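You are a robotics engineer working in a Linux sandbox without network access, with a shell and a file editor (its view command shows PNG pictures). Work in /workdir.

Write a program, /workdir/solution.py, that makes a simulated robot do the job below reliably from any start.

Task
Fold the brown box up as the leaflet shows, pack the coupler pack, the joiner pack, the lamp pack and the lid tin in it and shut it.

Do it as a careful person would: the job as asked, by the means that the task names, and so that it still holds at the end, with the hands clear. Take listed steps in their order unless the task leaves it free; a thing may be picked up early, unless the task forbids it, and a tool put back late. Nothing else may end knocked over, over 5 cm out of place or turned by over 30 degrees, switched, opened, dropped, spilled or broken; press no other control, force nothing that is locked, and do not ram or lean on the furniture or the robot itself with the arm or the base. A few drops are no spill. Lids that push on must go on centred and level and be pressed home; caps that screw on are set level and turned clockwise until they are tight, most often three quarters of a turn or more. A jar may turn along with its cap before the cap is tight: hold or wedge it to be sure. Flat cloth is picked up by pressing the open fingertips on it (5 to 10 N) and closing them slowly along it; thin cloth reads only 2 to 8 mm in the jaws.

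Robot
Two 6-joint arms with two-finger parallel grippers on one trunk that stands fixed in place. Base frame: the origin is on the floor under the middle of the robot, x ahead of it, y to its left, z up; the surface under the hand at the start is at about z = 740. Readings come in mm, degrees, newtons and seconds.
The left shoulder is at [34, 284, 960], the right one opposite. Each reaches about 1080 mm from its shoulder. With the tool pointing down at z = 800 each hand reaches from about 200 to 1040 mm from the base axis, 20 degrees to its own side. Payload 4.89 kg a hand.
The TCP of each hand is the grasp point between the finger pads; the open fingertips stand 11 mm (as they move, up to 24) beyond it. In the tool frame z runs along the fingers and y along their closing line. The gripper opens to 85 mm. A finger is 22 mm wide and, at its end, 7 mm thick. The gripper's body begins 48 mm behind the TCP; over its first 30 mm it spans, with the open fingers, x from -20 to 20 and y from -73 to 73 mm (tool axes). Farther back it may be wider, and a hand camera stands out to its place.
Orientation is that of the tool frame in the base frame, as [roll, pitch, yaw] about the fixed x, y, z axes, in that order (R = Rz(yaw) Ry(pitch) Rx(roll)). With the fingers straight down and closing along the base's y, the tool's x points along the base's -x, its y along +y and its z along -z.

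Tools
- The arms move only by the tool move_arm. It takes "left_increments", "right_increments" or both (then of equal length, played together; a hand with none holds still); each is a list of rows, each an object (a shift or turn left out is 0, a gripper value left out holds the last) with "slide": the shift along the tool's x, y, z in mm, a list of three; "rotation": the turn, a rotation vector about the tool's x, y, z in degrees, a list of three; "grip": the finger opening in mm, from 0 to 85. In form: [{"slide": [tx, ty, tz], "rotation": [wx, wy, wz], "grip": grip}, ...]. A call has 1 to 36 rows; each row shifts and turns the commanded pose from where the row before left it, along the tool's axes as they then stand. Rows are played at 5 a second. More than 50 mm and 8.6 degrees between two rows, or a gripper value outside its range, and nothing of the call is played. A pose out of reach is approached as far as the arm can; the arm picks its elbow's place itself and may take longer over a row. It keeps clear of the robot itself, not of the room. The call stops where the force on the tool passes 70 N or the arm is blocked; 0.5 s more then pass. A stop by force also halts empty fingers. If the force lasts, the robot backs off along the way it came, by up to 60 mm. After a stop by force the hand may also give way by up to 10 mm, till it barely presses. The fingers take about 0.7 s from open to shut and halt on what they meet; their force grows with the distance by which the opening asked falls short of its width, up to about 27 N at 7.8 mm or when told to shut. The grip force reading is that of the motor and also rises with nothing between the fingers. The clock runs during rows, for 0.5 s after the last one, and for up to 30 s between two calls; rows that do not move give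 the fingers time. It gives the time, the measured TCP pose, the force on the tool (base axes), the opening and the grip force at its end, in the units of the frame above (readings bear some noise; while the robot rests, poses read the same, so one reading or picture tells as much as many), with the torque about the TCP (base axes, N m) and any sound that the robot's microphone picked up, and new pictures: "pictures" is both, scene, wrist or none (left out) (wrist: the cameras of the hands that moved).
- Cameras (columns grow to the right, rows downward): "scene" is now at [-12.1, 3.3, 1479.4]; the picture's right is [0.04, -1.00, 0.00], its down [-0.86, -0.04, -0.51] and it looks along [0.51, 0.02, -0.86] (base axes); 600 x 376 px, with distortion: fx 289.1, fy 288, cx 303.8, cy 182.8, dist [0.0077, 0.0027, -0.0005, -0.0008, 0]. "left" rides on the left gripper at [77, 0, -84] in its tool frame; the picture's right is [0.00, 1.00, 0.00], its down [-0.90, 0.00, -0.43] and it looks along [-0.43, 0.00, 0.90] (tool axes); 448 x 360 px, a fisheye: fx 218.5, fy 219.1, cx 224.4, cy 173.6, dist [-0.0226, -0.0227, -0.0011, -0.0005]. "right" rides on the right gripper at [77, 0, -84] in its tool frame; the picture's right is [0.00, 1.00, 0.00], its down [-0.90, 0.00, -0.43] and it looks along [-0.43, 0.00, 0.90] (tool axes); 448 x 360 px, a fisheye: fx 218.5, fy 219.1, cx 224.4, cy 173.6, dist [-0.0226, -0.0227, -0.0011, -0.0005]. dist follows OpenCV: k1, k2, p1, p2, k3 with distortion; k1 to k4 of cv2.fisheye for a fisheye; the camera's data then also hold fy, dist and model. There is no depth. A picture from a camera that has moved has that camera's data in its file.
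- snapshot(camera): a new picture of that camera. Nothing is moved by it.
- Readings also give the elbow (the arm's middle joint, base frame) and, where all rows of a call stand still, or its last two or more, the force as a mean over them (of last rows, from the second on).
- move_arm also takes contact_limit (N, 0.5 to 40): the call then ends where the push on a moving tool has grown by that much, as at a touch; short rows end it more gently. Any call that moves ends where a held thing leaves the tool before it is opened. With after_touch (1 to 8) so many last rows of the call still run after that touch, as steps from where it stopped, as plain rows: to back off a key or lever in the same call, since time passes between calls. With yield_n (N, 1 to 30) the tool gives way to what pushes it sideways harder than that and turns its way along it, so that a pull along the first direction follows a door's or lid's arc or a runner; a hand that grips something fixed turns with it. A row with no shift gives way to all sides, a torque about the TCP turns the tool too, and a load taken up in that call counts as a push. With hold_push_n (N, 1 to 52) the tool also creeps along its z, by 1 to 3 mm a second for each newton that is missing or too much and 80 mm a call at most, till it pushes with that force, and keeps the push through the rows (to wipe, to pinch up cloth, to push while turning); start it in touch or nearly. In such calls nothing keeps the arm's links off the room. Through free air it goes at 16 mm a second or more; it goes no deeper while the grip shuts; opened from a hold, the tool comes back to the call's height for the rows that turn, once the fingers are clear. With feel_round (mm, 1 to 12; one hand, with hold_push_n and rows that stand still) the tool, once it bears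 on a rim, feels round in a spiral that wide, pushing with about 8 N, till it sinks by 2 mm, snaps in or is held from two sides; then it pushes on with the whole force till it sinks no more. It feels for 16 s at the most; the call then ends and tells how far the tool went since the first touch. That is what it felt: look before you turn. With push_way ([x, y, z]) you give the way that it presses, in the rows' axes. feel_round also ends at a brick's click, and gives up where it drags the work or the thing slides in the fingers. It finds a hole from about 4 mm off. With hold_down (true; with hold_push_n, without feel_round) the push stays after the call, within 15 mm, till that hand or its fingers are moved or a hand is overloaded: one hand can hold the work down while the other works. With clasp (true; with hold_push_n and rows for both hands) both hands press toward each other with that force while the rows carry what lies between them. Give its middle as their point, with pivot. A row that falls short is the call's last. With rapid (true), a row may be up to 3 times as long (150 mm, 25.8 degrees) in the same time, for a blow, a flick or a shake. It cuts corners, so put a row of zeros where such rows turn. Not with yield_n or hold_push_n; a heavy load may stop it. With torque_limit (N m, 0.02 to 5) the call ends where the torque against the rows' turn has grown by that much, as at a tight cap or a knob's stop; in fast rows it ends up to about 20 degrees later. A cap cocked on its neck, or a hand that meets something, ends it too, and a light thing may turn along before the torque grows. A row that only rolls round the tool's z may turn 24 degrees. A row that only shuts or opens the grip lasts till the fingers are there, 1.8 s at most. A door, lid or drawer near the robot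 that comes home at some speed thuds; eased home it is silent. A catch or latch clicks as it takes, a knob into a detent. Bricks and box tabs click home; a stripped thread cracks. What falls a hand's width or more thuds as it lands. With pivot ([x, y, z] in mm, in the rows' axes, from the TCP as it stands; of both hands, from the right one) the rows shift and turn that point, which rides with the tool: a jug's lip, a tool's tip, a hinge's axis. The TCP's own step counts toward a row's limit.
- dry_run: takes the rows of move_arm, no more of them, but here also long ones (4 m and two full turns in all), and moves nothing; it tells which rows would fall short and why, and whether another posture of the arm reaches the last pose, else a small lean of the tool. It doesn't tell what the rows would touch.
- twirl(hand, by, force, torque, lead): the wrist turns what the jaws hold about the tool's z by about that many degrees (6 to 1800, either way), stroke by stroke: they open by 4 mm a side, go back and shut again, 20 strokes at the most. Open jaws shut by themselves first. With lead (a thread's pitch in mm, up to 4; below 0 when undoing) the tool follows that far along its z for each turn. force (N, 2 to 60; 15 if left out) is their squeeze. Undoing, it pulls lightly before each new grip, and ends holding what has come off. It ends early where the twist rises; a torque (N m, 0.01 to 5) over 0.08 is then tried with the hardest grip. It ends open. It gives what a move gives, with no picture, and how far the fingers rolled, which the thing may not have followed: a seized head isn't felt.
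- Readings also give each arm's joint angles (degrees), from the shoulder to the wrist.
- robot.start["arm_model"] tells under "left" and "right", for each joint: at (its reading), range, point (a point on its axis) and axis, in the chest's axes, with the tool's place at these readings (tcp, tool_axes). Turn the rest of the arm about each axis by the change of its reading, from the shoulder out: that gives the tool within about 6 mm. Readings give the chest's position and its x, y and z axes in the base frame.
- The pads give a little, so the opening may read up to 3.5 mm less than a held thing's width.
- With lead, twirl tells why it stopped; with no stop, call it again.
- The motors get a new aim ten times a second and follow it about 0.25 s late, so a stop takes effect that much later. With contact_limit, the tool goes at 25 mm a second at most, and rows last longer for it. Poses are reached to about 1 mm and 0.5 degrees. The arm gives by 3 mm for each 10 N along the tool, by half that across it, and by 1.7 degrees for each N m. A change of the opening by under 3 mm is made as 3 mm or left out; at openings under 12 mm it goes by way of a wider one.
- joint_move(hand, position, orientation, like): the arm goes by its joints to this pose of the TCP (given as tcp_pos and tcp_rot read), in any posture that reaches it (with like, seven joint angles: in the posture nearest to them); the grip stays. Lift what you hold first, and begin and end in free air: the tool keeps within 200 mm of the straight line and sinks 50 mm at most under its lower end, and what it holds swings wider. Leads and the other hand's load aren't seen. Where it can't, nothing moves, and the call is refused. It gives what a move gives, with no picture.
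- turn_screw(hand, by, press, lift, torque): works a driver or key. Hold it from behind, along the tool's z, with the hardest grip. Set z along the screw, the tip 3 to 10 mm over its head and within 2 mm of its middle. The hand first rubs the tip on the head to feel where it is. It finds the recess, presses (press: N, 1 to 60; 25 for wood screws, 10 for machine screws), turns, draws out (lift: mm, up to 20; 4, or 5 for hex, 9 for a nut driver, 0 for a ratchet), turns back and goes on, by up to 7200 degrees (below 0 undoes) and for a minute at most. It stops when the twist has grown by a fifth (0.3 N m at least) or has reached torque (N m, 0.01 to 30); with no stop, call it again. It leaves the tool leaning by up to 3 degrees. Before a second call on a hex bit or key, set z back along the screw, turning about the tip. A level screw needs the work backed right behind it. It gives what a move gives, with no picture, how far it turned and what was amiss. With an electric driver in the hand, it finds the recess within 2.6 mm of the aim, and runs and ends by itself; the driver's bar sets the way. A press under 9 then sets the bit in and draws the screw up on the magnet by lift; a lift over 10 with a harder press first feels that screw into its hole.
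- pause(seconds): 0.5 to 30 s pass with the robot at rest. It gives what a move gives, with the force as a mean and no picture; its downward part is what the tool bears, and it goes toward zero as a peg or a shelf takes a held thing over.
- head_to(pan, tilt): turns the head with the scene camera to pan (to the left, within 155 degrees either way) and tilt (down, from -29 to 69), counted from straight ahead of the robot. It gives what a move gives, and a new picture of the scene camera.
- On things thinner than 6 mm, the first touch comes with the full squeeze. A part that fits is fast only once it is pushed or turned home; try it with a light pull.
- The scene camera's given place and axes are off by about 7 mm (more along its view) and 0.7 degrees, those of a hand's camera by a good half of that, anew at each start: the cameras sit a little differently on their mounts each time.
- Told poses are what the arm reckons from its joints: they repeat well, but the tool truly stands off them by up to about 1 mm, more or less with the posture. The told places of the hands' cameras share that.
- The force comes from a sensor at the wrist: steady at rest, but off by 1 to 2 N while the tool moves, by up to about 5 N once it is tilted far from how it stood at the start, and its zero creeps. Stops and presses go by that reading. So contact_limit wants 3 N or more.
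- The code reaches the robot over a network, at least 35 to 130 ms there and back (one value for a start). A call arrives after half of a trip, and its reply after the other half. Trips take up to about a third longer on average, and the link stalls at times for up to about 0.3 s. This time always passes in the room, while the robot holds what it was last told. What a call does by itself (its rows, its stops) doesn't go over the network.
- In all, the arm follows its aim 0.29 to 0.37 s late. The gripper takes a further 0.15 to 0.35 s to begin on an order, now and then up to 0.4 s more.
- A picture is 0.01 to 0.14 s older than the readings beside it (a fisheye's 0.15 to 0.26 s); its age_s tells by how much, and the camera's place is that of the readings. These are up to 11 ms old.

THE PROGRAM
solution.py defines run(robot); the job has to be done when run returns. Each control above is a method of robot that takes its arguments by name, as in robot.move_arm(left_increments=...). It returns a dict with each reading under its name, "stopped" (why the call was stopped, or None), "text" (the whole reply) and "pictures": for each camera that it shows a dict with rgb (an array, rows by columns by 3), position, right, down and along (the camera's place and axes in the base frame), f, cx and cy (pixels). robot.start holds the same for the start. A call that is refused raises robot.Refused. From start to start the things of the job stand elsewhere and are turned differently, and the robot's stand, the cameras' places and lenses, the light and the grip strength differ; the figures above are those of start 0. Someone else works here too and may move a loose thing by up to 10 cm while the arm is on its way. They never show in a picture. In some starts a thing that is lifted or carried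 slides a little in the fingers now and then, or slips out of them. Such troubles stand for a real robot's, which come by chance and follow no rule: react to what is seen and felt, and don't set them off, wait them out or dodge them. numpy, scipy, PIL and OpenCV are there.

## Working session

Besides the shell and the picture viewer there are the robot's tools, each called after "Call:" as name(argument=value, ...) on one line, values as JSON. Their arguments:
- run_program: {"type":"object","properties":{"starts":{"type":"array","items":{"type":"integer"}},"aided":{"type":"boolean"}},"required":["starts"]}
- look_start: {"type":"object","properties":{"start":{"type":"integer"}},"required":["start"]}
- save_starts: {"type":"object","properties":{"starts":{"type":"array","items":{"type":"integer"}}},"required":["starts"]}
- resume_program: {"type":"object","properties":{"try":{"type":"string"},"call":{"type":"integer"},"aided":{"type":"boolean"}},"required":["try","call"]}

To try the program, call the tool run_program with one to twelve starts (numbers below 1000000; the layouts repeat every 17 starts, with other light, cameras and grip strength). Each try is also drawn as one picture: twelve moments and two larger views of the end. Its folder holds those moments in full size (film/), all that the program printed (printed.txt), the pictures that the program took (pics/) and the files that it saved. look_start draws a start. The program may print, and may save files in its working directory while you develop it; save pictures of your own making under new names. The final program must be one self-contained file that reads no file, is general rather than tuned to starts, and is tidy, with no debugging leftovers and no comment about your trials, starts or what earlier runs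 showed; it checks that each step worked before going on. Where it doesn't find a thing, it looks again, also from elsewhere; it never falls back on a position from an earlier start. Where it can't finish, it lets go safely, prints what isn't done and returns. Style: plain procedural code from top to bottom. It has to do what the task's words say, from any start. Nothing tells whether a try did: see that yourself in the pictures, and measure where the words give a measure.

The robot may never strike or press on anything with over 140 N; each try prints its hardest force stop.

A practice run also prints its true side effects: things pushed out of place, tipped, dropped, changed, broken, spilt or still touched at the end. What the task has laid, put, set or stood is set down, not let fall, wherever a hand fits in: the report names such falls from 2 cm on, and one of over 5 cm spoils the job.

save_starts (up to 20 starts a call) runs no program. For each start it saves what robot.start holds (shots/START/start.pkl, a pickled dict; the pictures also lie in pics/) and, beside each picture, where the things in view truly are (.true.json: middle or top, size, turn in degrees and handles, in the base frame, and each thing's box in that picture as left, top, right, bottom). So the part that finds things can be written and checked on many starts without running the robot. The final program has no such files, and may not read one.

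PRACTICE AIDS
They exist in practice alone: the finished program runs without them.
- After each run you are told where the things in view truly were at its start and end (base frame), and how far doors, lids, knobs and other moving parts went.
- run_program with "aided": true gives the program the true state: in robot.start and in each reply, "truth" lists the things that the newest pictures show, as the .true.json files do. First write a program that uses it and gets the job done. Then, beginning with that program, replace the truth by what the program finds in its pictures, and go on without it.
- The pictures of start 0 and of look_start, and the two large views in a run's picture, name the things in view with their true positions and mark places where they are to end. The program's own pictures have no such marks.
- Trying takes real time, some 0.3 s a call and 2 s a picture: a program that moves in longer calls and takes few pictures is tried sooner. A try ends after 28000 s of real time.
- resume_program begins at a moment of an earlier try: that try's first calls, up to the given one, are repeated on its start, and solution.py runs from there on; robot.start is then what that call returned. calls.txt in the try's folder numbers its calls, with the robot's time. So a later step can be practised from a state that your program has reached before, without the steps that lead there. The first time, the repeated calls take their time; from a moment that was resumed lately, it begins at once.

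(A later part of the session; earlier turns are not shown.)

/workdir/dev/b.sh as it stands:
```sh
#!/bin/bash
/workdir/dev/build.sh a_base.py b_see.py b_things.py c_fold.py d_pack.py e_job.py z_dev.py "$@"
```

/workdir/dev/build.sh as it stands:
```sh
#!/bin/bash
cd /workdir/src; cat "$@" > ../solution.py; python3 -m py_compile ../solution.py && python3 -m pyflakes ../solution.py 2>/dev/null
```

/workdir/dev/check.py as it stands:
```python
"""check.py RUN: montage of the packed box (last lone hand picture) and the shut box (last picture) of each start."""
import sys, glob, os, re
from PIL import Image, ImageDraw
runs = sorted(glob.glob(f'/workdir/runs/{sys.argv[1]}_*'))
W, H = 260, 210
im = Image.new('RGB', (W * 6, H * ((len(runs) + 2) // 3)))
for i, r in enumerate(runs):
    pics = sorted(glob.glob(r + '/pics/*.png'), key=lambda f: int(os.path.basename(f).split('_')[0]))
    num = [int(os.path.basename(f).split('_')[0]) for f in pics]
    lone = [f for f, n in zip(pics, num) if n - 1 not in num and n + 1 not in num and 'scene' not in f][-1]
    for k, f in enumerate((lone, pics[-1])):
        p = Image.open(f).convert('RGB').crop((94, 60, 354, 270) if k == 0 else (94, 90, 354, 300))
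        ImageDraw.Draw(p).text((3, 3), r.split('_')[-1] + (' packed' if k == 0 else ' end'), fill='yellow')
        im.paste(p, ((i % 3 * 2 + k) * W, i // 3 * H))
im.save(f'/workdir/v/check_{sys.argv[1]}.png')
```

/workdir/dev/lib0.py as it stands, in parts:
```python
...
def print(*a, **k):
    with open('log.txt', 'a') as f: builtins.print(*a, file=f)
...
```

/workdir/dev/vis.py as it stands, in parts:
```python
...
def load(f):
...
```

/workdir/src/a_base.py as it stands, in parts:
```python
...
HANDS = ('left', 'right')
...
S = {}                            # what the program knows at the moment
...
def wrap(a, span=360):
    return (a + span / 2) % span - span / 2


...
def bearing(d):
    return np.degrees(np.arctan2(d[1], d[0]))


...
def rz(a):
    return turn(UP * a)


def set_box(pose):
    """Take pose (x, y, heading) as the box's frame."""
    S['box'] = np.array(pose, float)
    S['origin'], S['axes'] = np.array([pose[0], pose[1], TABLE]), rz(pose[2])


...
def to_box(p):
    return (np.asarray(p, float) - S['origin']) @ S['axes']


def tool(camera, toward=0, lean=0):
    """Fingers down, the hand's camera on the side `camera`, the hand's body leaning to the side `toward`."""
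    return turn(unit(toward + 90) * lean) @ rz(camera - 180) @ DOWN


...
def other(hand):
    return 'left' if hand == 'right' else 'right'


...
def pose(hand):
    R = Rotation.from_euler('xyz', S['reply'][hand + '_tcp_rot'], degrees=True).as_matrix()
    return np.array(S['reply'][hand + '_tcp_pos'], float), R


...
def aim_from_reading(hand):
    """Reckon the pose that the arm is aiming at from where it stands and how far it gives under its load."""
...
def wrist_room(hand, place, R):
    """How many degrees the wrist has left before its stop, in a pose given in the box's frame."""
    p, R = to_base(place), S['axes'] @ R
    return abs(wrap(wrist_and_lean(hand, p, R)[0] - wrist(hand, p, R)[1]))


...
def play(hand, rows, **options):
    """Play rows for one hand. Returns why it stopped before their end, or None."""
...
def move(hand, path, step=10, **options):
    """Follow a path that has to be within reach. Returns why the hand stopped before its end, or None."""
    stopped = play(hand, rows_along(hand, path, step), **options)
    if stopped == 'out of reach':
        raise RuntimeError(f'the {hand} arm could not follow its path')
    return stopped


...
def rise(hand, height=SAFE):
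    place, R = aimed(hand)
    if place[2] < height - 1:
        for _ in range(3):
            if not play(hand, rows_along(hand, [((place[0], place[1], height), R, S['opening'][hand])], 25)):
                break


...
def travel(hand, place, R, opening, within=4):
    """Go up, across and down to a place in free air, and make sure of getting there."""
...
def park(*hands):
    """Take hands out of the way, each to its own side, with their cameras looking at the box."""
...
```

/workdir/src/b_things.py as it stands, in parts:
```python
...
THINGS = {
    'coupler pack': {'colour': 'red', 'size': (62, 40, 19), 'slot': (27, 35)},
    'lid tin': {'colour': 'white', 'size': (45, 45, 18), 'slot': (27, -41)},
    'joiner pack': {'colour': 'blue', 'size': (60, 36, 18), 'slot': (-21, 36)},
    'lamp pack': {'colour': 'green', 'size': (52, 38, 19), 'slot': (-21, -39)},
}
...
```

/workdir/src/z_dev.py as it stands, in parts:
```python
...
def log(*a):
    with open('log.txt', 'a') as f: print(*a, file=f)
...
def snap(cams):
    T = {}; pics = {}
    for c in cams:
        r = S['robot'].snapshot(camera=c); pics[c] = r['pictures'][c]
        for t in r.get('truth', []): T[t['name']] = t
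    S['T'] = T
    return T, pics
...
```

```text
truly, at the start (base frame, mm): brown box middle [372.0, 27.0, 741.0], turned -70.0 degrees; coupler pack middle [302.0, 204.0, 749.0], turned -159.0 degrees; brown box inside top [374.0, 28.0, 743.0], turned -70.0 degrees; joiner pack middle [432.0, 297.0, 749.0], turned 121.0 degrees; lamp pack middle [457.0, -173.0, 749.0], turned -81.0 degrees; lid tin middle [259.0, -192.0, 749.0], turned 74.0 degrees; brown box right lid wing middle [558.0, -16.0, 741.0], turned to 0.0 degrees (shut 90.0, open 0.0); brown box right back ear middle [487.0, -53.0, 741.0], turned to 0.0 degrees (shut 90.0, open 0.0); box leaflet middle [809.0, 42.0, 873.0], turned -82.0 degrees; brown box left lid wing middle [489.0, 178.0, 741.0], turned to 0.0 degrees (shut 90.0, open 0.0); brown box lid flap middle [589.0, 104.0, 741.0], turned to 0.0 degrees (shut 90.0, open 0.0); brown box right side middle [410.0, -81.0, 741.0], turned to 0.0 degrees (shut 90.0, open 0.0); brown box lid middle [521.0, 80.0, 741.0], turned to -0.0 degrees (shut 90.0, open 0.0); brown box back wall middle [449.0, 54.0, 741.0], turned to -0.0 degrees (shut 90.0, open 0.0); brown box left back ear middle [410.0, 162.0, 741.0], turned to 0.0 degrees (shut 90.0, open 0.0); brown box right front ear middle [331.0, -109.0, 741.0], turned to -0.0 degrees (shut 90.0, open 0.0)
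truly, at the end (base frame, mm): brown box inside top [378.0, 26.0, 743.0], turned -71.0 degrees; folded red t-shirt middle [340.0, -387.0, 771.0], turned 1.0 degrees; folded red t-shirt middle [347.0, -377.0, 750.0], turned -1.0 degrees; brown box right side middle [407.0, -61.0, 764.0], turned to 89.6 degrees (shut 90.0, open 0.0); brown box left side middle [346.0, 112.0, 764.0], turned to 89.6 degrees (shut 90.0, open 0.0); brown box wall top middle [323.0, 7.0, 787.0], turned to 78.6 degrees (shut 90.0, open 0.0); brown box back wall middle [433.0, 46.0, 764.0], turned to 87.3 degrees (shut 90.0, open 0.0); brown box lid middle [383.0, 28.0, 785.0], turned to 93.9 degrees (shut 90.0, open 0.0); brown box inner wall middle [327.0, 9.0, 766.0], turned to 100.3 degrees (shut 90.0, open 0.0); brown box lid flap middle [331.0, 10.0, 766.0], turned to 85.8 degrees (shut 90.0, open 0.0); brown box front wall middle [320.0, 6.0, 764.0], turned to 89.5 degrees (shut 90.0, open 0.0)
truly, parts that move: brown box right lid wing turns from 90 (shut) to 0 (open) degrees: 0 at the start, 0 to 167.6 on the way, 95.7 at the end; brown box right back ear turns from 90 (shut) to 0 (open) degrees: 0 at the start, -2.8 to 156.2 on the way, 89.4 at the end; brown box left lid wing turns from 90 (shut) to 0 (open) degrees: 0 at the start, 0 to 166.3 on the way, 95.2 at the end; brown box lid flap turns from 90 (shut) to 0 (open) degrees: 0 at the start, 0 to 134.6 on the way, 85.8 at the end; brown box right side turns from 90 (shut) to 0 (open) degrees: 0 at the start, 0 to 135.8 on the way, 89.6 at the end; brown box lid turns from 90 (shut) to 0 (open) degrees: -0 at the start, -0.1 to 94 on the way, 93.9 at the end; brown box back wall turns from 90 (shut) to 0 (open) degrees: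 -0 at the start, -0.2 to 90.6 on the way, 87.3 at the end; brown box left back ear turns from 90 (shut) to 0 (open) degrees: 0 at the start, -4.9 to 153.5 on the way, 89.4 at the end
The box is folded, packed and shut.

start 345678: the program ran to its end; ended at 877 s after 506 calls; force stops 0; side effects: none; picture: runs/067_start345678/film.png
truly, at the start (base frame, mm): brown box middle [433.0, -70.0, 741.0], turned -86.0 degrees; coupler pack middle [382.0, 185.0, 749.0], turned -80.0 degrees; brown box inside top [435.0, -70.0, 743.0], turned -86.0 degrees; joiner pack middle [504.0, 131.0, 749.0], turned 135.0 degrees; lamp pack middle [571.0, -254.0, 749.0], turned -46.0 degrees; lid tin middle [400.0, -284.0, 749.0], turned 128.0 degrees; brown box left back ear middle [506.0, 49.0, 741.0], turned to 0.0 degrees (shut 90.0, open 0.0); brown box left lid wing middle [587.0, 44.0, 741.0], turned to 0.0 degrees (shut 90.0, open 0.0); brown box left side middle [426.0, 44.0, 741.0], turned to 0.0 degrees (shut 90.0, open 0.0); brown box lid middle [591.0, -59.0, 741.0], turned to -0.0 degrees (shut 90.0, open 0.0); brown box back wall middle [515.0, -64.0, 741.0], turned to -0.0 degrees (shut 90.0, open 0.0); brown box lid flap middle [663.0, -54.0, 741.0], turned to 0.0 degrees (shut 90.0, open 0.0); brown box left front ear middle [341.0, 38.0, 741.0], turned to -0.0 degrees (shut 90.0, open 0.0); brown box right lid wing middle [601.0, -162.0, 741.0], turned to 0.0 degrees (shut 90.0, open 0.0); box leaflet middle [837.0, -37.0, 873.0], turned -77.0 degrees; brown box front wall middle [352.0, -76.0, 741.0], turned to -0.0 degrees (shut 90.0, open 0.0)
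truly, at the end (base frame, mm): folded red t-shirt middle [390.0, -487.0, 771.0], turned 1.0 degrees; folded red t-shirt middle [397.0, -477.0, 750.0], turned -1.0 degrees; brown box left side middle [433.0, 19.0, 764.0], turned to 89.7 degrees (shut 90.0, open 0.0); brown box right side middle [443.0, -164.0, 764.0], turned to 89.7 degrees (shut 90.0, open 0.0); brown box wall top middle [383.0, -76.0, 787.0], turned to 80.3 degrees (shut 90.0, open 0.0); brown box lid middle [446.0, -72.0, 786.0], turned to 93.3 degrees (shut 90.0, open 0.0); brown box lid flap middle [391.0, -75.0, 767.0], turned to 86.3 degrees (shut 90.0, open 0.0); brown box inner wall middle [386.0, -75.0, 766.0], turned to 98.7 degrees (shut 90.0, open 0.0); brown box front wall middle [379.0, -76.0, 764.0], turned to 89.4 degrees (shut 90.0, open 0.0); brown box back wall middle [499.0, -69.0, 764.0], turned to 87.2 degrees (shut 90.0, open 0.0)
truly, parts that move: brown box left back ear turns from 90 (shut) to 0 (open) degrees: 0 at the start, -2.7 to 154.1 on the way, 89.4 at the end; brown box left lid wing turns from 90 (shut) to 0 (open) degrees: 0 at the start, 0 to 165.7 on the way, 94.5 at the end; brown box left side turns from 90 (shut) to 0 (open) degrees: 0 at the start, 0 to 135.7 on the way, 89.7 at the end; brown box lid turns from 90 (shut) to 0 (open) degrees: -0 at the start, -0.1 to 95.2 on the way, 93.3 at the end; brown box back wall turns from 90 (shut) to 0 (open) degrees: -0 at the start, -0.2 to 90.6 on the way, 87.2 at the end; brown box lid flap turns from 90 (shut) to 0 (open) degrees: 0 at the start, 0 to 135.7 on the way, 86.3 at the end; brown box left front ear turns from 90 (shut) to 0 (open) degrees: -0 at the start, -2.7 to 152.4 on the way, 89.6 at the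 end; brown box right lid wing turns from 90 (shut) to 0 (open) degrees: 0 at the start, 0 to 166 on the way, 95 at the end
The box is folded, packed and shut.

start 900001: the program ran to its end; ended at 865 s after 504 calls; force stops 0; side effects: none; picture: runs/067_start900001/film.png
truly, at the start (base frame, mm): brown box middle [634.0, -9.0, 741.0], turned -41.0 degrees; coupler pack middle [361.0, 76.0, 749.0], turned 122.0 degrees; brown box inside top [635.0, -8.0, 743.0], turned -41.0 degrees; joiner pack middle [458.0, 99.0, 749.0], turned -108.0 degrees; lamp pack middle [857.0, -75.0, 749.0], turned -135.0 degrees; lid tin middle [729.0, -230.0, 749.0], turned -30.0 degrees; brown box left back ear middle [600.0, 127.0, 741.0], turned to 0.0 degrees (shut 90.0, open 0.0); brown box left side middle [547.0, 65.0, 741.0], turned to 0.0 degrees (shut 90.0, open 0.0); brown box left lid wing middle [660.0, 181.0, 741.0], turned to 0.0 degrees (shut 90.0, open 0.0); brown box right front ear middle [666.0, -147.0, 741.0], turned to -0.0 degrees (shut 90.0, open 0.0); brown box left front ear middle [493.0, 1.0, 741.0], turned to -0.0 degrees (shut 90.0, open 0.0); brown box back wall middle [687.0, 53.0, 741.0], turned to -0.0 degrees (shut 90.0, open 0.0); brown box inner wall middle [548.0, -110.0, 741.0], turned to -0.0 degrees (shut 90.0, open 0.0); brown box lid middle [737.0, 111.0, 741.0], turned to -0.0 degrees (shut 90.0, open 0.0); brown box wall top middle [564.0, -91.0, 741.0], turned to -0.0 degrees (shut 90.0, open 0.0); brown box right side middle [721.0, -83.0, 741.0], turned to 0.0 degrees (shut 90.0, open 0.0)
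truly, at the end (base frame, mm): brown box left lid wing middle [581.0, 46.0, 769.0], turned to 94.5 degrees (shut 90.0, open 0.0); brown box left side middle [573.0, 46.0, 764.0], turned to 89.6 degrees (shut 90.0, open 0.0); brown box wall top middle [608.0, -56.0, 787.0], turned to 76.7 degrees (shut 90.0, open 0.0); brown box front wall middle [606.0, -58.0, 764.0], turned to 89.5 degrees (shut 90.0, open 0.0); brown box inner wall middle [611.0, -53.0, 766.0], turned to 102.1 degrees (shut 90.0, open 0.0); brown box lid flap middle [614.0, -49.0, 767.0], turned to 86.1 degrees (shut 90.0, open 0.0); brown box back wall middle [682.0, 34.0, 764.0], turned to 87.3 degrees (shut 90.0, open 0.0); brown box lid middle [649.0, -7.0, 786.0], turned to 93.6 degrees (shut 90.0, open 0.0); brown box right side middle [715.0, -71.0, 764.0], turned to 89.6 degrees (shut 90.0, open 0.0); box leaflet middle [904.0, 309.0, 873.0], turned -61.0 degrees; folded red t-shirt middle [903.0, -352.0, 771.0], turned 46.0 degrees; folded red t-shirt middle [901.0, -340.0, 750.0], turned 44.0 degrees
truly, parts that move: brown box left back ear turns from 90 (shut) to 0 (open) degrees: 0 at the start, -0.8 to 154 on the way, 89.4 at the end; brown box left side turns from 90 (shut) to 0 (open) degrees: 0 at the start, 0 to 134.6 on the way, 89.6 at the end; brown box left lid wing turns from 90 (shut) to 0 (open) degrees: 0 at the start, 0 to 165.4 on the way, 94.5 at the end; brown box right front ear turns from 90 (shut) to 0 (open) degrees: -0 at the start, -3.2 to 154.2 on the way, 89.6 at the end; brown box left front ear turns from 90 (shut) to 0 (open) degrees: -0 at the start, -0.8 to 150.7 on the way, 89.6 at the end; brown box back wall turns from 90 (shut) to 0 (open) degrees: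 -0 at the start, -0.3 to 90.6 on the way, 87.3 at the end; brown box inner wall turns from 90 (shut) to 0 (open) degrees: -0 at the start, -0 to 145.3 on the way, 102.1 at the end; brown box lid turns from 90 (shut) to 0 (open) degrees: -0 at the start, -0.1 to 93.9 on the way, 93.6 at the end
The box is folded, packed and shut.

start 123456: the program ran to its end; ended at 923 s after 535 calls; force stops 0; side effects: none; picture: runs/067_start123456/film.png
truly, at the start (base frame, mm): brown box middle [372.0, 27.0, 741.0], turned -70.0 degrees; coupler pack middle [302.0, 203.0, 749.0], turned -159.0 degrees; brown box inside top [374.0, 27.0, 743.0], turned -70.0 degrees; joiner pack middle [432.0, 297.0, 749.0], turned 121.0 degrees; lamp pack middle [457.0, -174.0, 749.0], turned -81.0 degrees; lid tin middle [259.0, -192.0, 749.0], turned 74.0 degrees; brown box left lid wing middle [489.0, 178.0, 741.0], turned to 0.0 degrees (shut 90.0, open 0.0); brown box lid flap middle [589.0, 104.0, 741.0], turned to 0.0 degrees (shut 90.0, open 0.0); brown box right lid wing middle [558.0, -17.0, 741.0], turned to 0.0 degrees (shut 90.0, open 0.0); brown box right back ear middle [487.0, -53.0, 741.0], turned to 0.0 degrees (shut 90.0, open 0.0); brown box lid middle [521.0, 80.0, 741.0], turned to -0.0 degrees (shut 90.0, open 0.0); brown box left back ear middle [410.0, 161.0, 741.0], turned to 0.0 degrees (shut 90.0, open 0.0); box leaflet middle [809.0, 41.0, 873.0], turned -82.0 degrees; brown box right side middle [410.0, -81.0, 741.0], turned to 0.0 degrees (shut 90.0, open 0.0); brown box back wall middle [449.0, 54.0, 741.0], turned to -0.0 degrees (shut 90.0, open 0.0); brown box right front ear middle [331.0, -109.0, 741.0], turned to -0.0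 degrees (shut 90.0, open 0.0)
truly, at the end (base frame, mm): brown box middle [375.0, 24.0, 741.0], turned -71.0 degrees; folded red t-shirt middle [340.0, -387.0, 771.0], turned 1.0 degrees; folded red t-shirt middle [347.0, -378.0, 750.0], turned -1.0 degrees; brown box right side middle [406.0, -62.0, 764.0], turned to 89.6 degrees (shut 90.0, open 0.0); brown box left side middle [345.0, 111.0, 764.0], turned to 89.6 degrees (shut 90.0, open 0.0); brown box wall top middle [323.0, 6.0, 787.0], turned to 79.0 degrees (shut 90.0, open 0.0); brown box back wall middle [432.0, 44.0, 764.0], turned to 87.2 degrees (shut 90.0, open 0.0); brown box lid middle [382.0, 27.0, 786.0], turned to 93.2 degrees (shut 90.0, open 0.0); brown box lid flap middle [330.0, 8.0, 768.0], turned to 86.4 degrees (shut 90.0, open 0.0); brown box inner wall middle [326.0, 7.0, 766.0], turned to 99.9 degrees (shut 90.0, open 0.0); brown box front wall middle [320.0, 5.0, 764.0], turned to 89.5 degrees (shut 90.0, open 0.0)
truly, parts that move: brown box left lid wing turns from 90 (shut) to 0 (open) degrees: 0 at the start, 0 to 166 on the way, 94.9 at the end; brown box lid flap turns from 90 (shut) to 0 (open) degrees: 0 at the start, 0 to 136.4 on the way, 86.4 at the end; brown box right lid wing turns from 90 (shut) to 0 (open) degrees: 0 at the start, 0 to 163.8 on the way, 93.8 at the end; brown box right back ear turns from 90 (shut) to 0 (open) degrees: 0 at the start, -2.7 to 154.8 on the way, 89.4 at the end; brown box lid turns from 90 (shut) to 0 (open) degrees: -0 at the start, -0.2 to 94.1 on the way, 93.2 at the end; brown box left back ear turns from 90 (shut) to 0 (open) degrees: 0 at the start, -2.4 to 155.6 on the way, 89.4 at the end; brown box right side turns from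 90 (shut) to 0 (open) degrees: 0 at the start, 0 to 135.7 on the way, 89.6 at the end; brown box back wall turns from 90 (shut) to 0 (open) degrees: -0 at the start, -0.3 to 90.6 on the way, 87.2 at the end
The box is folded, packed and shut.

start 654321: the program ran to its end; ended at 853 s after 505 calls; force stops 0; side effects: none; picture: runs/067_start654321/film.png
truly, at the start (base frame, mm): brown box middle [454.0, -80.0, 741.0], turned -103.0 degrees; coupler pack middle [350.0, 120.0, 749.0], turned -113.0 degrees; brown box inside top [455.0, -81.0, 743.0], turned -103.0 degrees; joiner pack middle [466.0, 138.0, 749.0], turned -170.0 degrees; lamp pack middle [443.0, -297.0, 749.0], turned -169.0 degrees; lid tin middle [358.0, -246.0, 749.0], turned 76.0 degrees; brown box left back ear middle [559.0, 12.0, 741.0], turned to 0.0 degrees (shut 90.0, open 0.0); brown box left lid wing middle [634.0, -16.0, 741.0], turned to 0.0 degrees (shut 90.0, open 0.0); brown box left side middle [480.0, 31.0, 741.0], turned to 0.0 degrees (shut 90.0, open 0.0); brown box back wall middle [533.0, -99.0, 741.0], turned to -0.0 degrees (shut 90.0, open 0.0); brown box lid middle [608.0, -116.0, 741.0], turned to -0.0 degrees (shut 90.0, open 0.0); brown box left front ear middle [397.0, 50.0, 741.0], turned to -0.0 degrees (shut 90.0, open 0.0); brown box lid flap middle [678.0, -132.0, 741.0], turned to 0.0 degrees (shut 90.0, open 0.0); box leaflet middle [867.0, -92.0, 873.0], turned -84.0 degrees; brown box right lid wing middle [587.0, -217.0, 741.0], turned to 0.0 degrees (shut 90.0, open 0.0); brown box right back ear middle [507.0, -210.0, 741.0], turned to 0.0 degrees (shut 90.0, open 0.0)
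truly, at the end (base frame, mm): folded red t-shirt middle [390.0, -537.0, 771.0], turned 1.0 degrees; brown box right side middle [435.0, -171.0, 764.0], turned to 89.7 degrees (shut 90.0, open 0.0); folded red t-shirt middle [397.0, -528.0, 750.0], turned -1.0 degrees; brown box left side middle [480.0, 6.0, 764.0], turned to 89.7 degrees (shut 90.0, open 0.0); brown box wall top middle [404.0, -69.0, 787.0], turned to 79.2 degrees (shut 90.0, open 0.0); brown box lid middle [465.0, -84.0, 785.0], turned to 94.2 degrees (shut 90.0, open 0.0); brown box inner wall middle [407.0, -69.0, 766.0], turned to 99.7 degrees (shut 90.0, open 0.0); brown box front wall middle [400.0, -68.0, 764.0], turned to 89.5 degrees (shut 90.0, open 0.0); brown box lid flap middle [412.0, -71.0, 765.0], turned to 85.5 degrees (shut 90.0, open 0.0); brown box back wall middle [516.0, -97.0, 764.0], turned to 87.3 degrees (shut 90.0, open 0.0)
truly, parts that move: brown box left back ear turns from 90 (shut) to 0 (open) degrees: 0 at the start, -2.8 to 156 on the way, 89.4 at the end; brown box left lid wing turns from 90 (shut) to 0 (open) degrees: 0 at the start, 0 to 164.3 on the way, 94 at the end; brown box left side turns from 90 (shut) to 0 (open) degrees: 0 at the start, 0 to 135.8 on the way, 89.7 at the end; brown box back wall turns from 90 (shut) to 0 (open) degrees: -0 at the start, -0.2 to 90.6 on the way, 87.3 at the end; brown box lid turns from 90 (shut) to 0 (open) degrees: -0 at the start, -0.1 to 94.5 on the way, 94.2 at the end; brown box left front ear turns from 90 (shut) to 0 (open) degrees: -0 at the start, -2.8 to 152.8 on the way, 89.6 at the end; brown box lid flap turns from 90 (shut) to 0 (open) degrees: 0 at the start, 0 to 134.9 on the way, 85.5 at the end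; brown box right lid wing turns from 90 (shut) to 0 (open) degrees: 0 at the start, 0 to 166.3 on the way, 95.1 at the end
The box is folded, packed and shut.

start 20240: the program ran to its end; ended at 912 s after 543 calls; force stops 0; side effects: none; picture: runs/067_start20240/film.png
truly, at the start (base frame, mm): brown box middle [409.0, 80.0, 741.0], turned -76.0 degrees; coupler pack middle [311.0, 306.0, 749.0], turned -118.0 degrees; brown box inside top [411.0, 80.0, 743.0], turned -76.0 degrees; joiner pack middle [524.0, 302.0, 749.0], turned 81.0 degrees; lamp pack middle [505.0, -134.0, 749.0], turned 114.0 degrees; lid tin middle [371.0, -184.0, 749.0], turned 79.0 degrees; brown box right back ear middle [515.0, -12.0, 741.0], turned to 0.0 degrees (shut 90.0, open 0.0); brown box left lid wing middle [542.0, 218.0, 741.0], turned to 0.0 degrees (shut 90.0, open 0.0); brown box right side middle [436.0, -31.0, 741.0], turned to 0.0 degrees (shut 90.0, open 0.0); brown box right lid wing middle [590.0, 17.0, 741.0], turned to 0.0 degrees (shut 90.0, open 0.0); brown box left back ear middle [462.0, 210.0, 741.0], turned to 0.0 degrees (shut 90.0, open 0.0); brown box right front ear middle [354.0, -51.0, 741.0], turned to -0.0 degrees (shut 90.0, open 0.0); brown box lid flap middle [633.0, 134.0, 741.0], turned to 0.0 degrees (shut 90.0, open 0.0); brown box lid middle [563.0, 117.0, 741.0], turned to -0.0 degrees (shut 90.0, open 0.0); brown box back wall middle [489.0, 99.0, 741.0], turned to -0.0 degrees (shut 90.0, open 0.0); brown box left side middle [383.0, 191.0, 741.0], turned to 0.0 degrees (shut 90.0, open 0.0)
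truly, at the end (base frame, mm): brown box inside top [416.0, 80.0, 743.0], turned -77.0 degrees; folded red t-shirt middle [390.0, -387.0, 771.0], turned 1.0 degrees; brown box left side middle [393.0, 169.0, 764.0], turned to 89.7 degrees (shut 90.0, open 0.0); brown box right side middle [436.0, -9.0, 764.0], turned to 89.7 degrees (shut 90.0, open 0.0); folded red t-shirt middle [397.0, -378.0, 750.0], turned -1.0 degrees; brown box wall top middle [360.0, 67.0, 787.0], turned to 78.8 degrees (shut 90.0, open 0.0); brown box lid middle [421.0, 81.0, 785.0], turned to 94.2 degrees (shut 90.0, open 0.0); brown box inner wall middle [364.0, 68.0, 766.0], turned to 100.1 degrees (shut 90.0, open 0.0); brown box front wall middle [357.0, 66.0, 764.0], turned to 89.5 degrees (shut 90.0, open 0.0); brown box lid flap middle [368.0, 69.0, 765.0], turned to 85.4 degrees (shut 90.0, open 0.0); brown box back wall middle [473.0, 94.0, 764.0], turned to 87.3 degrees (shut 90.0, open 0.0)
truly, parts that move: brown box right back ear turns from 90 (shut) to 0 (open) degrees: 0 at the start, -2.4 to 156 on the way, 89.4 at the end; brown box left lid wing turns from 90 (shut) to 0 (open) degrees: 0 at the start, 0 to 166.3 on the way, 95.1 at the end; brown box right side turns from 90 (shut) to 0 (open) degrees: 0 at the start, 0 to 135.6 on the way, 89.7 at the end; brown box right lid wing turns from 90 (shut) to 0 (open) degrees: 0 at the start, 0 to 165.3 on the way, 94.4 at the end; brown box left back ear turns from 90 (shut) to 0 (open) degrees: 0 at the start, -3.6 to 154.6 on the way, 89.4 at the end; brown box right front ear turns from 90 (shut) to 0 (open) degrees: -0 at the start, -2.4 to 155.1 on the way, 89.6 at the end; brown box lid flap turns from 90 (shut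) to 0 (open) degrees: 0 at the start, -0.1 to 134.8 on the way, 85.4 at the end; brown box lid turns from 90 (shut) to 0 (open) degrees: -0 at the start, -0.1 to 95 on the way, 94.2 at the end
The box is folded, packed and shut.
```

```bash
cd /workdir && sed -i 's/(94, 60, 354, 270) if k == 0/(94, 10, 354, 220) if k == 0/' dev/check.py && python3 dev/check.py 067 && cat runs/067_*/printed.txt | sort | uniq -c; grep -il "thud\|left the tool" runs/06[67]_*/calls.txt | head; sed -n 1,8p runs/067_start114/calls.txt
```

```text
     12 The box is folded, packed and shut.
1 1.1 s pause
2 1.3 s snapshot
3 5.6 s move_arm
4 9.8 s move_arm
5 10.9 s pause
6 11.0 s snapshot
7 14.5 s move_arm
8 15.6 s pause
```

View /workdir/v/check_067.png

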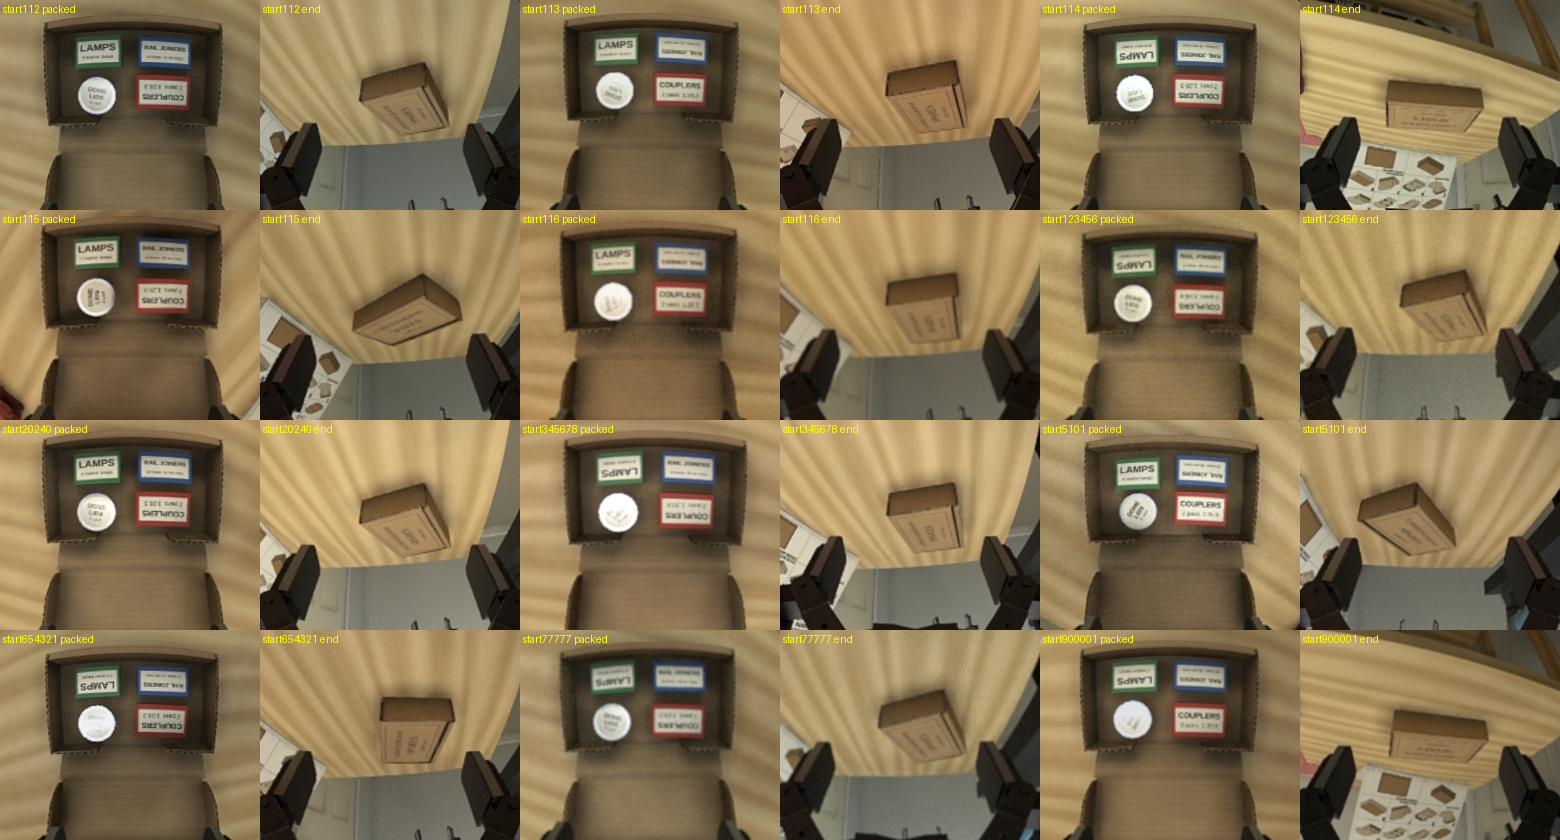

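View /workdir/v/leaf_end.png

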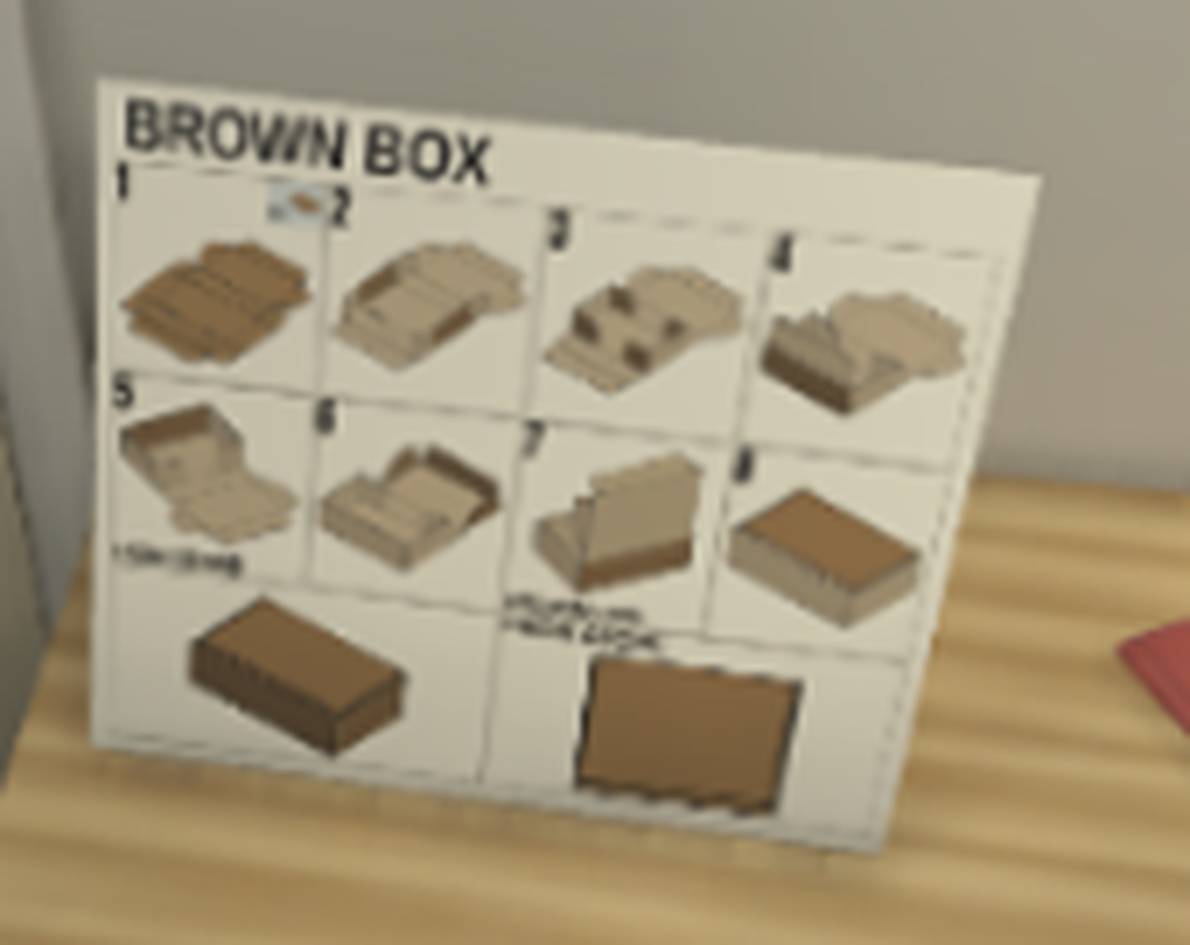

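```bash
cd /workdir && python3 - <<'EOF'
import glob, os
for r in sorted(glob.glob('runs/06[67]_*')):
    pics = sorted((int(os.path.basename(f).split('_')[0]), os.path.basename(f).split('_')[1][0]) for f in glob.glob(r+'/pics/*.png'))
    groups=[]; last=-9
    for n,c in pics:
        if n==last+1: groups[-1]+=c
        else: groups.append(c)
        last=n
    print(f"{r[5:]:18s}", ''.join({'lr':'.','l':'L','r':'R','s':'S'}.get(g,'['+g+']') for g in groups))
EOF
grep -n -i "start \|start[0-9]\|trial\|run [0-9]\|debug\|truth\|open(\|pickle\|print(" solution.py; cmp solution.py runs/067_start114/solution.py && echo same; sed -n '/the job/,$p' solution.py
```

```text
066_start100       LRSSLLLRRR...............................L.LR.RL.LRR.R.L...
066_start101       LRSSLLLRRR.......LR.LR.....................L.LR.RL.LR.R.R...
066_start102       LRSSLLLRRR.......................R..........L.LR.RL.LRR.R.L...
066_start103       LRSSLLLRRR............LR..................L.LR.RL.LR.R.L...
066_start104       LRSSLLLRRR...S..LL..............S.........S.....L.LR.RL.LR.R.R...
066_start105       LRSSLLLRRR...............................L.LR.RL.LR.R.L...
066_start106       LRSSLLLRRR....................S...........L.LR.RL.LR.R.R...
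066_start107       LRSSLLLRRR..L....................S...........L.LR.RL.LR.R.L...
066_start108       LRSSLLLRRR...............................L.LR.RL.LRR.R.R...
066_start109       LRSSLLLRRR..........................L.......L.LR.RL.LRR.R.L...
066_start110       LRSSLLLRRR.................S...S...........L.LR.RLLL.LR.R.L...
066_start111       LRSSLLLRRR.........LR.....................L.LR.RL.LRR.R.R...
067_start112       LRSSLLLRRR....................S...L..........L.LR.RL.LR.R.R...
067_start113       LRSSLLLRRR.........LR..........S...........L.LR.RL.LRR.R.L...
067_start114       LRSSLLLRRR.......................L..........L.LRRR.RL.LR.R.R...
067_start115       LRSSLLLRRR...............................L.LR.RL.LRR.R.L...
067_start116       LRSSLLLRRR.S...................S...S...........L.LR.RL.LR.R.L...
067_start123456    LRSSLLLRRR.....L..............S..............L.LR.RL.LR.R.R...
067_start20240     LRSSLLLRRR............LR.......S...L..........L.LRR.RL.LR.R.R...
067_start345678    LRSSLLLRRR...............................L.LR.RL.LR.R.L...
067_start5101      LRSSLLLRRR...............................L.LR.RL.LR.R.L...
067_start654321    LRSSLLLRRR...............................L.LR.RL.LR.R.L...
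067_start77777     LRSSLLLRRR.....L.............LR..............L.LR.RL.LR.R.R...
067_start900001    LRSSLLLRRR...............S.....S...........L.LR.RL.LR.R.R...
256:    off = start + k * way - body
1359:        print(f'Trouble while trying to {what}: {trouble}')
1379:        print('Not done:', '; '.join(what for what, _ in todo))
1381:        print('The box is folded, packed and shut.')
same
# ---------------------------------------------------------------- the job

def steps():
    return [
        ('find the box and the things', survey),
        ('fold the first side up', lambda: fold_side(-S['mirror'])),
        ('fold the second side up', lambda: fold_side(S['mirror'])),
        ('fold the first two ears in', lambda: fold_ears(S['mirror'])),
        ('fold the other two ears in', lambda: fold_ears(-S['mirror'])),
        ('fold the front wall up', crease_front),
        ('roll the inner wall over and click its tabs home', roll_front),
        ('fold the flap up', fold_flap),
        ('fold the first wing up', lambda: fold_wing(S['mirror'])),
        ('fold the second wing up', lambda: fold_wing(-S['mirror'])),
        ('raise the back wall', raise_back_wall),
        ('pack the things', pack_all),
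        ('shut the lid', shut_lid),
    ]


def let_go():
    """Set down what is held and take both hands away."""
    for hand in HANDS:
        if S['opening'][hand] < width(hand) - 3:
            if S['carried']:
                set_down(hand, width(hand))
            else:
                grip(hand, min(width(hand) + 18, 85))
        rise(hand, S['clear'])
    S['carried'] = None


def attempt(what, step):
    """Run one step. Returns whether it says that it has worked; a step that breaks off has not."""
    try:
        return step()
    except Exception as trouble:
        print(f'Trouble while trying to {what}: {trouble}')
        return False


def run(robot):
    S.update(robot=robot, clicks=0, aim={}, clear=SAFE, margin=6, slack=0, angles={}, things={}, packed=set(), carried=None)
    set_box((450, 0, 0))
    note(robot.start)
    S['opening'] = {hand: min(85.0, width(hand)) for hand in HANDS}
    for hand in HANDS:
        aim_from_reading(hand)
    todo = steps()
    failures = 0
    while todo and failures < 3:
        if attempt(*todo[0]):
            todo, failures, S['slack'] = todo[1:], 0, 0
        else:
            failures += 1
            attempt('let go', let_go)
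    if todo:
        print('Not done:', '; '.join(what for what, _ in todo))
    else:
        print('The box is folded, packed and shut.')
```

```bash
cd /workdir && python3 - <<'EOF'
import glob
for r in sorted(glob.glob('runs/06[67]_*')):
    calls=[l.split() for l in open(r+'/calls.txt') if l[0].isdigit()]
    groups=[]
    for i,c in enumerate(calls):
        if c[3]=='snapshot':
            if calls[i-1][3]=='snapshot': groups[-1][2]+=1
            else: groups.append([i,float(c[1]),1])
    out=[]
    for a,b in zip(groups[7:],groups[8:]):
        if a[2]==1: out.append(f"{b[0]-a[0]-2}{'|' if b[2]==1 else '.'}")
    print(f"{r[5:]:17s}", ' '.join(out))
EOF
```

```text
066_start100      8. 3| 8. 3| 10. 3| 2| 10. 2. 1.
066_start101      10. 3| 10. 3| 10. 3| 8. 2. 1.
066_start102      12. 8. 3| 8. 3| 10. 3| 2| 10. 2. 1.
066_start103      10. 3| 10. 3| 10. 3| 8. 2. 1.
066_start104      1. 2| 12. 26. 21. 8. 3| 8. 3| 10. 3| 8. 2. 1.
066_start105      8. 3| 8. 3| 10. 3| 8. 2. 1.
066_start106      20. 8. 3| 8. 3| 8. 3| 10. 2. 1.
066_start107      12. 18. 8. 3| 8. 3| 10. 3| 10. 2. 1.
066_start108      8. 3| 8. 3| 10. 3| 1| 10. 2. 1.
066_start109      12. 8. 3| 8. 3| 10. 3| 2| 10. 2. 1.
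066_start110      25. 19. 8. 3| 8. 3| 7| 2| 8. 3| 10. 2. 1.
066_start111      10. 3| 8. 3| 10. 3| 2| 8. 2. 1.
067_start112      20. 12. 8. 3| 8. 3| 10. 3| 10. 2. 1.
067_start113      19. 8. 3| 8. 3| 10. 3| 2| 10. 2. 1.
067_start114      12. 10. 3| 8| 1| 8. 3| 10. 3| 10. 2. 1.
067_start115      8. 3| 8. 3| 8. 3| 1| 10. 2. 1.
067_start116      4. 8. 23. 8. 3| 8. 3| 10. 3| 10. 2. 1.
067_start123456   12. 26. 8. 3| 8. 3| 10. 3| 8. 2. 1.
067_start20240    19. 12. 8. 3| 2| 8. 3| 10. 3| 10. 2. 1.
067_start345678   8. 3| 8. 3| 10. 3| 10. 2. 1.
067_start5101     10. 3| 10. 3| 10. 3| 10. 2. 1.
067_start654321   8. 3| 8. 3| 8. 3| 10. 2. 1.
067_start77777    12. 8. 3| 8. 3| 10. 3| 8. 2. 1.
067_start900001   2. 18. 8. 3| 8. 3| 8. 3| 10. 2. 1.
```

```bash
cd /workdir && python3 - <<'EOF'
import glob, os, json
from PIL import Image, ImageDraw
im=Image.new('RGB',(448*4,720))
for row,(r,gap) in enumerate((('runs/066_start110',7),('runs/067_start114',8))):
    calls=[l.rstrip() for l in open(r+'/calls.txt') if l[0].isdigit()]
    snaps=[i for i,c in enumerate(calls) if 'snapshot' in c]
    pics=sorted(glob.glob(r+'/pics/*.png'), key=lambda f:int(os.path.basename(f).split('_')[0]))
    pics=pics[len(pics)-len(snaps):]
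    for k,(a,b) in enumerate(zip(snaps,snaps[1:])):
        if b-a-2==gap and a>350 and 'snapshot' not in calls[a-1] and 'snapshot' not in calls[b+1]:
            print(r); print('\n'.join(calls[a-2:b+8]))
            for j in range(4):
                f=pics[k+j]; p=Image.open(f).convert('RGB'); ImageDraw.Draw(p).text((3,3),f[5:]+' '+calls[snaps[k+j]],fill='yellow'); im.paste(p,(448*j,360*row))
                d=json.load(open(f[:-4]+'.json')); print(f, d.get('position'))
im.save('v/regrip.png')
EOF
```

```text
runs/066_start110
418 706.8 s move_arm
419 707.9 s pause
420 707.9 s snapshot
421 708.8 s move_arm
422 711.8 s move_arm
423 713.2 s move_arm
424 714.9 s move_arm
425 716.3 s move_arm
426 717.5 s move_arm
427 718.6 s move_arm
428 719.6 s pause
429 719.7 s snapshot
430 721.4 s move_arm
431 723.2 s move_arm
432 724.3 s pause
433 724.3 s snapshot
434 725.2 s move_arm
435 728.2 s move_arm
436 729.6 s move_arm
runs/066_start110/pics/465_left.png [452.2, 213.0, 900.7]
runs/066_start110/pics/474_left.png [453.9, 213.5, 899.6]
runs/066_start110/pics/478_left.png [368.0, 207.3, 900.0]
runs/066_start110/pics/489_left.png [374.9, -23.8, 909.1]
runs/067_start114
426 815.2 s move_arm
427 816.4 s pause
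428 816.5 s snapshot
429 817.6 s move_arm
430 820.9 s move_arm
431 822.5 s move_arm
432 823.9 s move_arm
433 825.4 s move_arm
434 826.8 s move_arm
435 827.8 s move_arm
436 829.6 s move_arm
437 830.8 s pause
438 831.0 s snapshot
439 832.2 s move_arm
440 833.4 s pause
441 833.5 s snapshot
442 834.6 s move_arm
443 837.8 s move_arm
444 839.6 s move_arm
445 841.2 s move_arm
runs/067_start114/pics/476_right.png [737.1, -158.6, 905.2]
runs/067_start114/pics/487_right.png [688.0, -126.7, 904.5]
runs/067_start114/pics/490_right.png [704.1, -138.0, 903.9]
runs/067_start114/pics/500_left.png [461.8, 318.5, 974.1]
```

View /workdir/v/regrip.png

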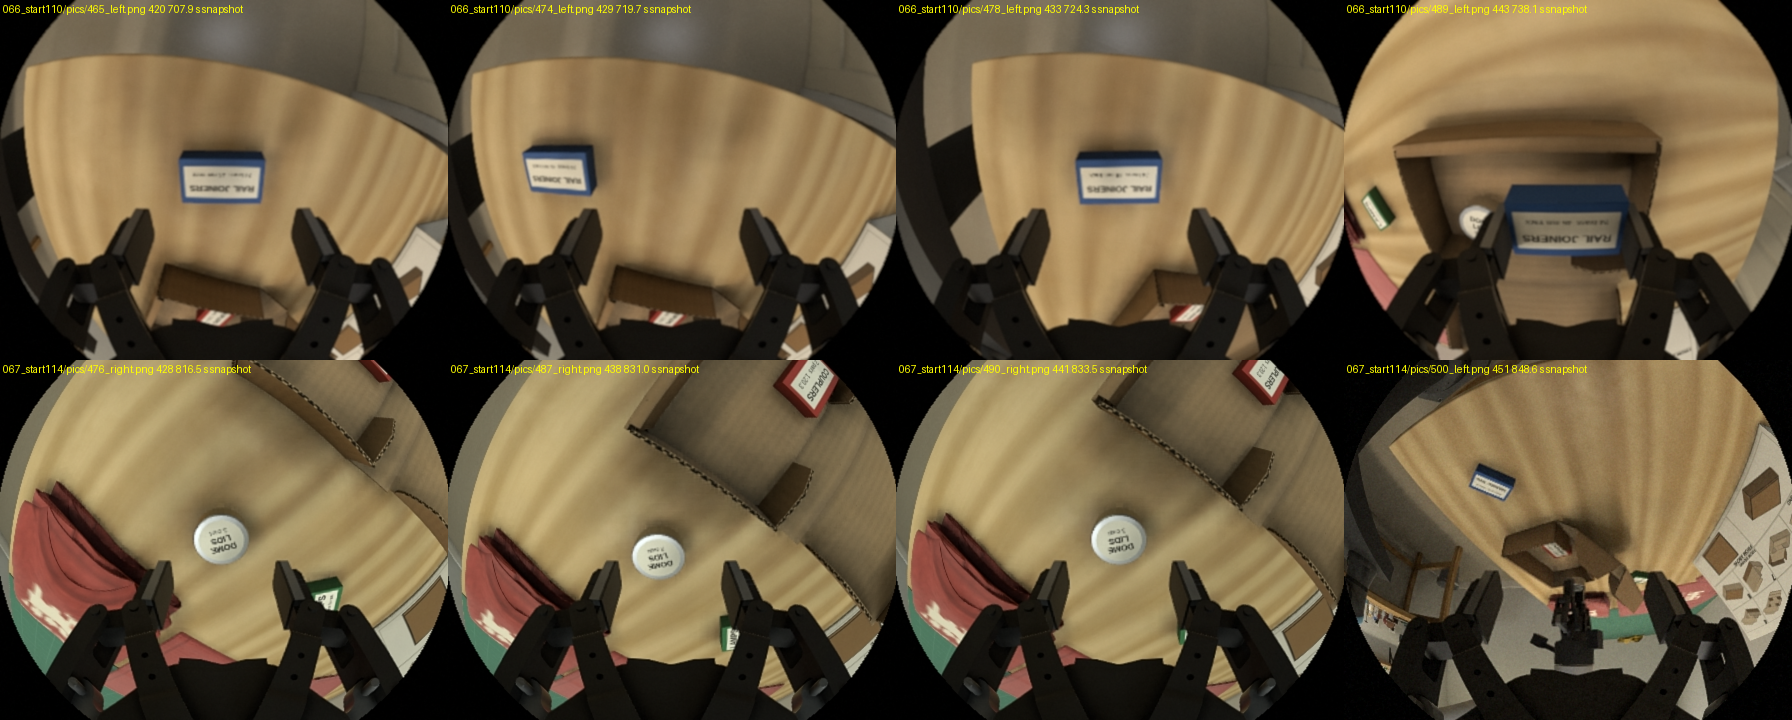

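```bash
cd /workdir && cat > src/y_turn.py <<'EOF'


import os
TARGETS = {204: 75, 205: 165, 207: 270, 208: 120, 212: 250, 213: 90, 214: 135, 215: 185, 216: 330, 217: 230, 222: 250, 230: 105}
def true_box():
    T, _ = snap(['scene', 'left', 'right'])
    for n, d in (('brown box', 0), ('brown box inside', 1.5)):
        t = T.get(n)
        if t and 'centre' in t and n == 'brown box':
            return np.array([t['centre'][0], t['centre'][1], t['yaw'] + 90])
    a, b = (np.array(T['brown box ' + n]['centre'][:2]) for n in ('back wall', 'lid'))
    d = (b - a) / np.linalg.norm(b - a)
    return np.array([*(a - 81.8 * d), bearing(d)])
def dev_start(todo):
    target = TARGETS[int(os.getcwd().split('start')[-1])] if 'start' in os.getcwd() else None
    home = {h: pose(h) for h in HANDS}
    set_box(true_box())
    hand = 'left' if S['box'][1] > 0 else 'right'
    park(other(hand))
    way = np.sign(wrap(target - S['box'][2]))
    for goal in (target + 14 * way, target):
        for _ in range(6):
            by = np.clip(wrap(goal - S['box'][2]), -80, 80)
            log('turn', S['box'], by)
            if abs(by) < 5: break
            R = tool(200 - S['box'][2] - by / 2) if hand == 'left' else tool(160 - S['box'][2] - by / 2)
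            if wrist_room(hand, (46, 0, 0), R) < 90: R = rz(180) @ R
            travel(hand, (46, 0, 30), R, 85, 40)
            move(hand, [((46, 0, 6), R, 85)], 8)
            n = int(abs(by) / 4) + 1
            play(hand, [{}] * 8 + [{'rotation': [0, 0, -by / n]}] * n, hold_push_n=14)
            aim_from_reading(hand)
            rise(hand, 60)
            park(hand)
            set_box(true_box())
    log('TURNED', S['box'])
    set_box((450, 0, 0))
    for h in HANDS:
        travel(h, to_box(home[h][0]), home[h][1], 85, 40)
    T, _ = snap(['scene'])
    log({n: t['centre'] for n, t in T.items() if n in THINGS})
    return todo
EOF
sed -i "s/    target = TARGETS\[int(os.getcwd().split('start')\[-1\])\] if 'start' in os.getcwd() else None/    log(os.getcwd()); target = TARGETS.get(int(os.getcwd().split('start')[-1]), 90) if 'start' in os.getcwd() else 90/" src/y_turn.py
cat > src/y_short.py <<'EOF'

real_start = dev_start
def dev_start(todo):
    return real_start(todo)[:1]
EOF
dev/b.sh y_turn.py y_short.py; echo $?; python3 -c "print([(s,s%17) for s in (204,205,207,208,212,213,214,215,216,217,222,230)])"
```

```text
1
[(204, 0), (205, 1), (207, 3), (208, 4), (212, 8), (213, 9), (214, 10), (215, 11), (216, 12), (217, 13), (222, 1), (230, 9)]
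```

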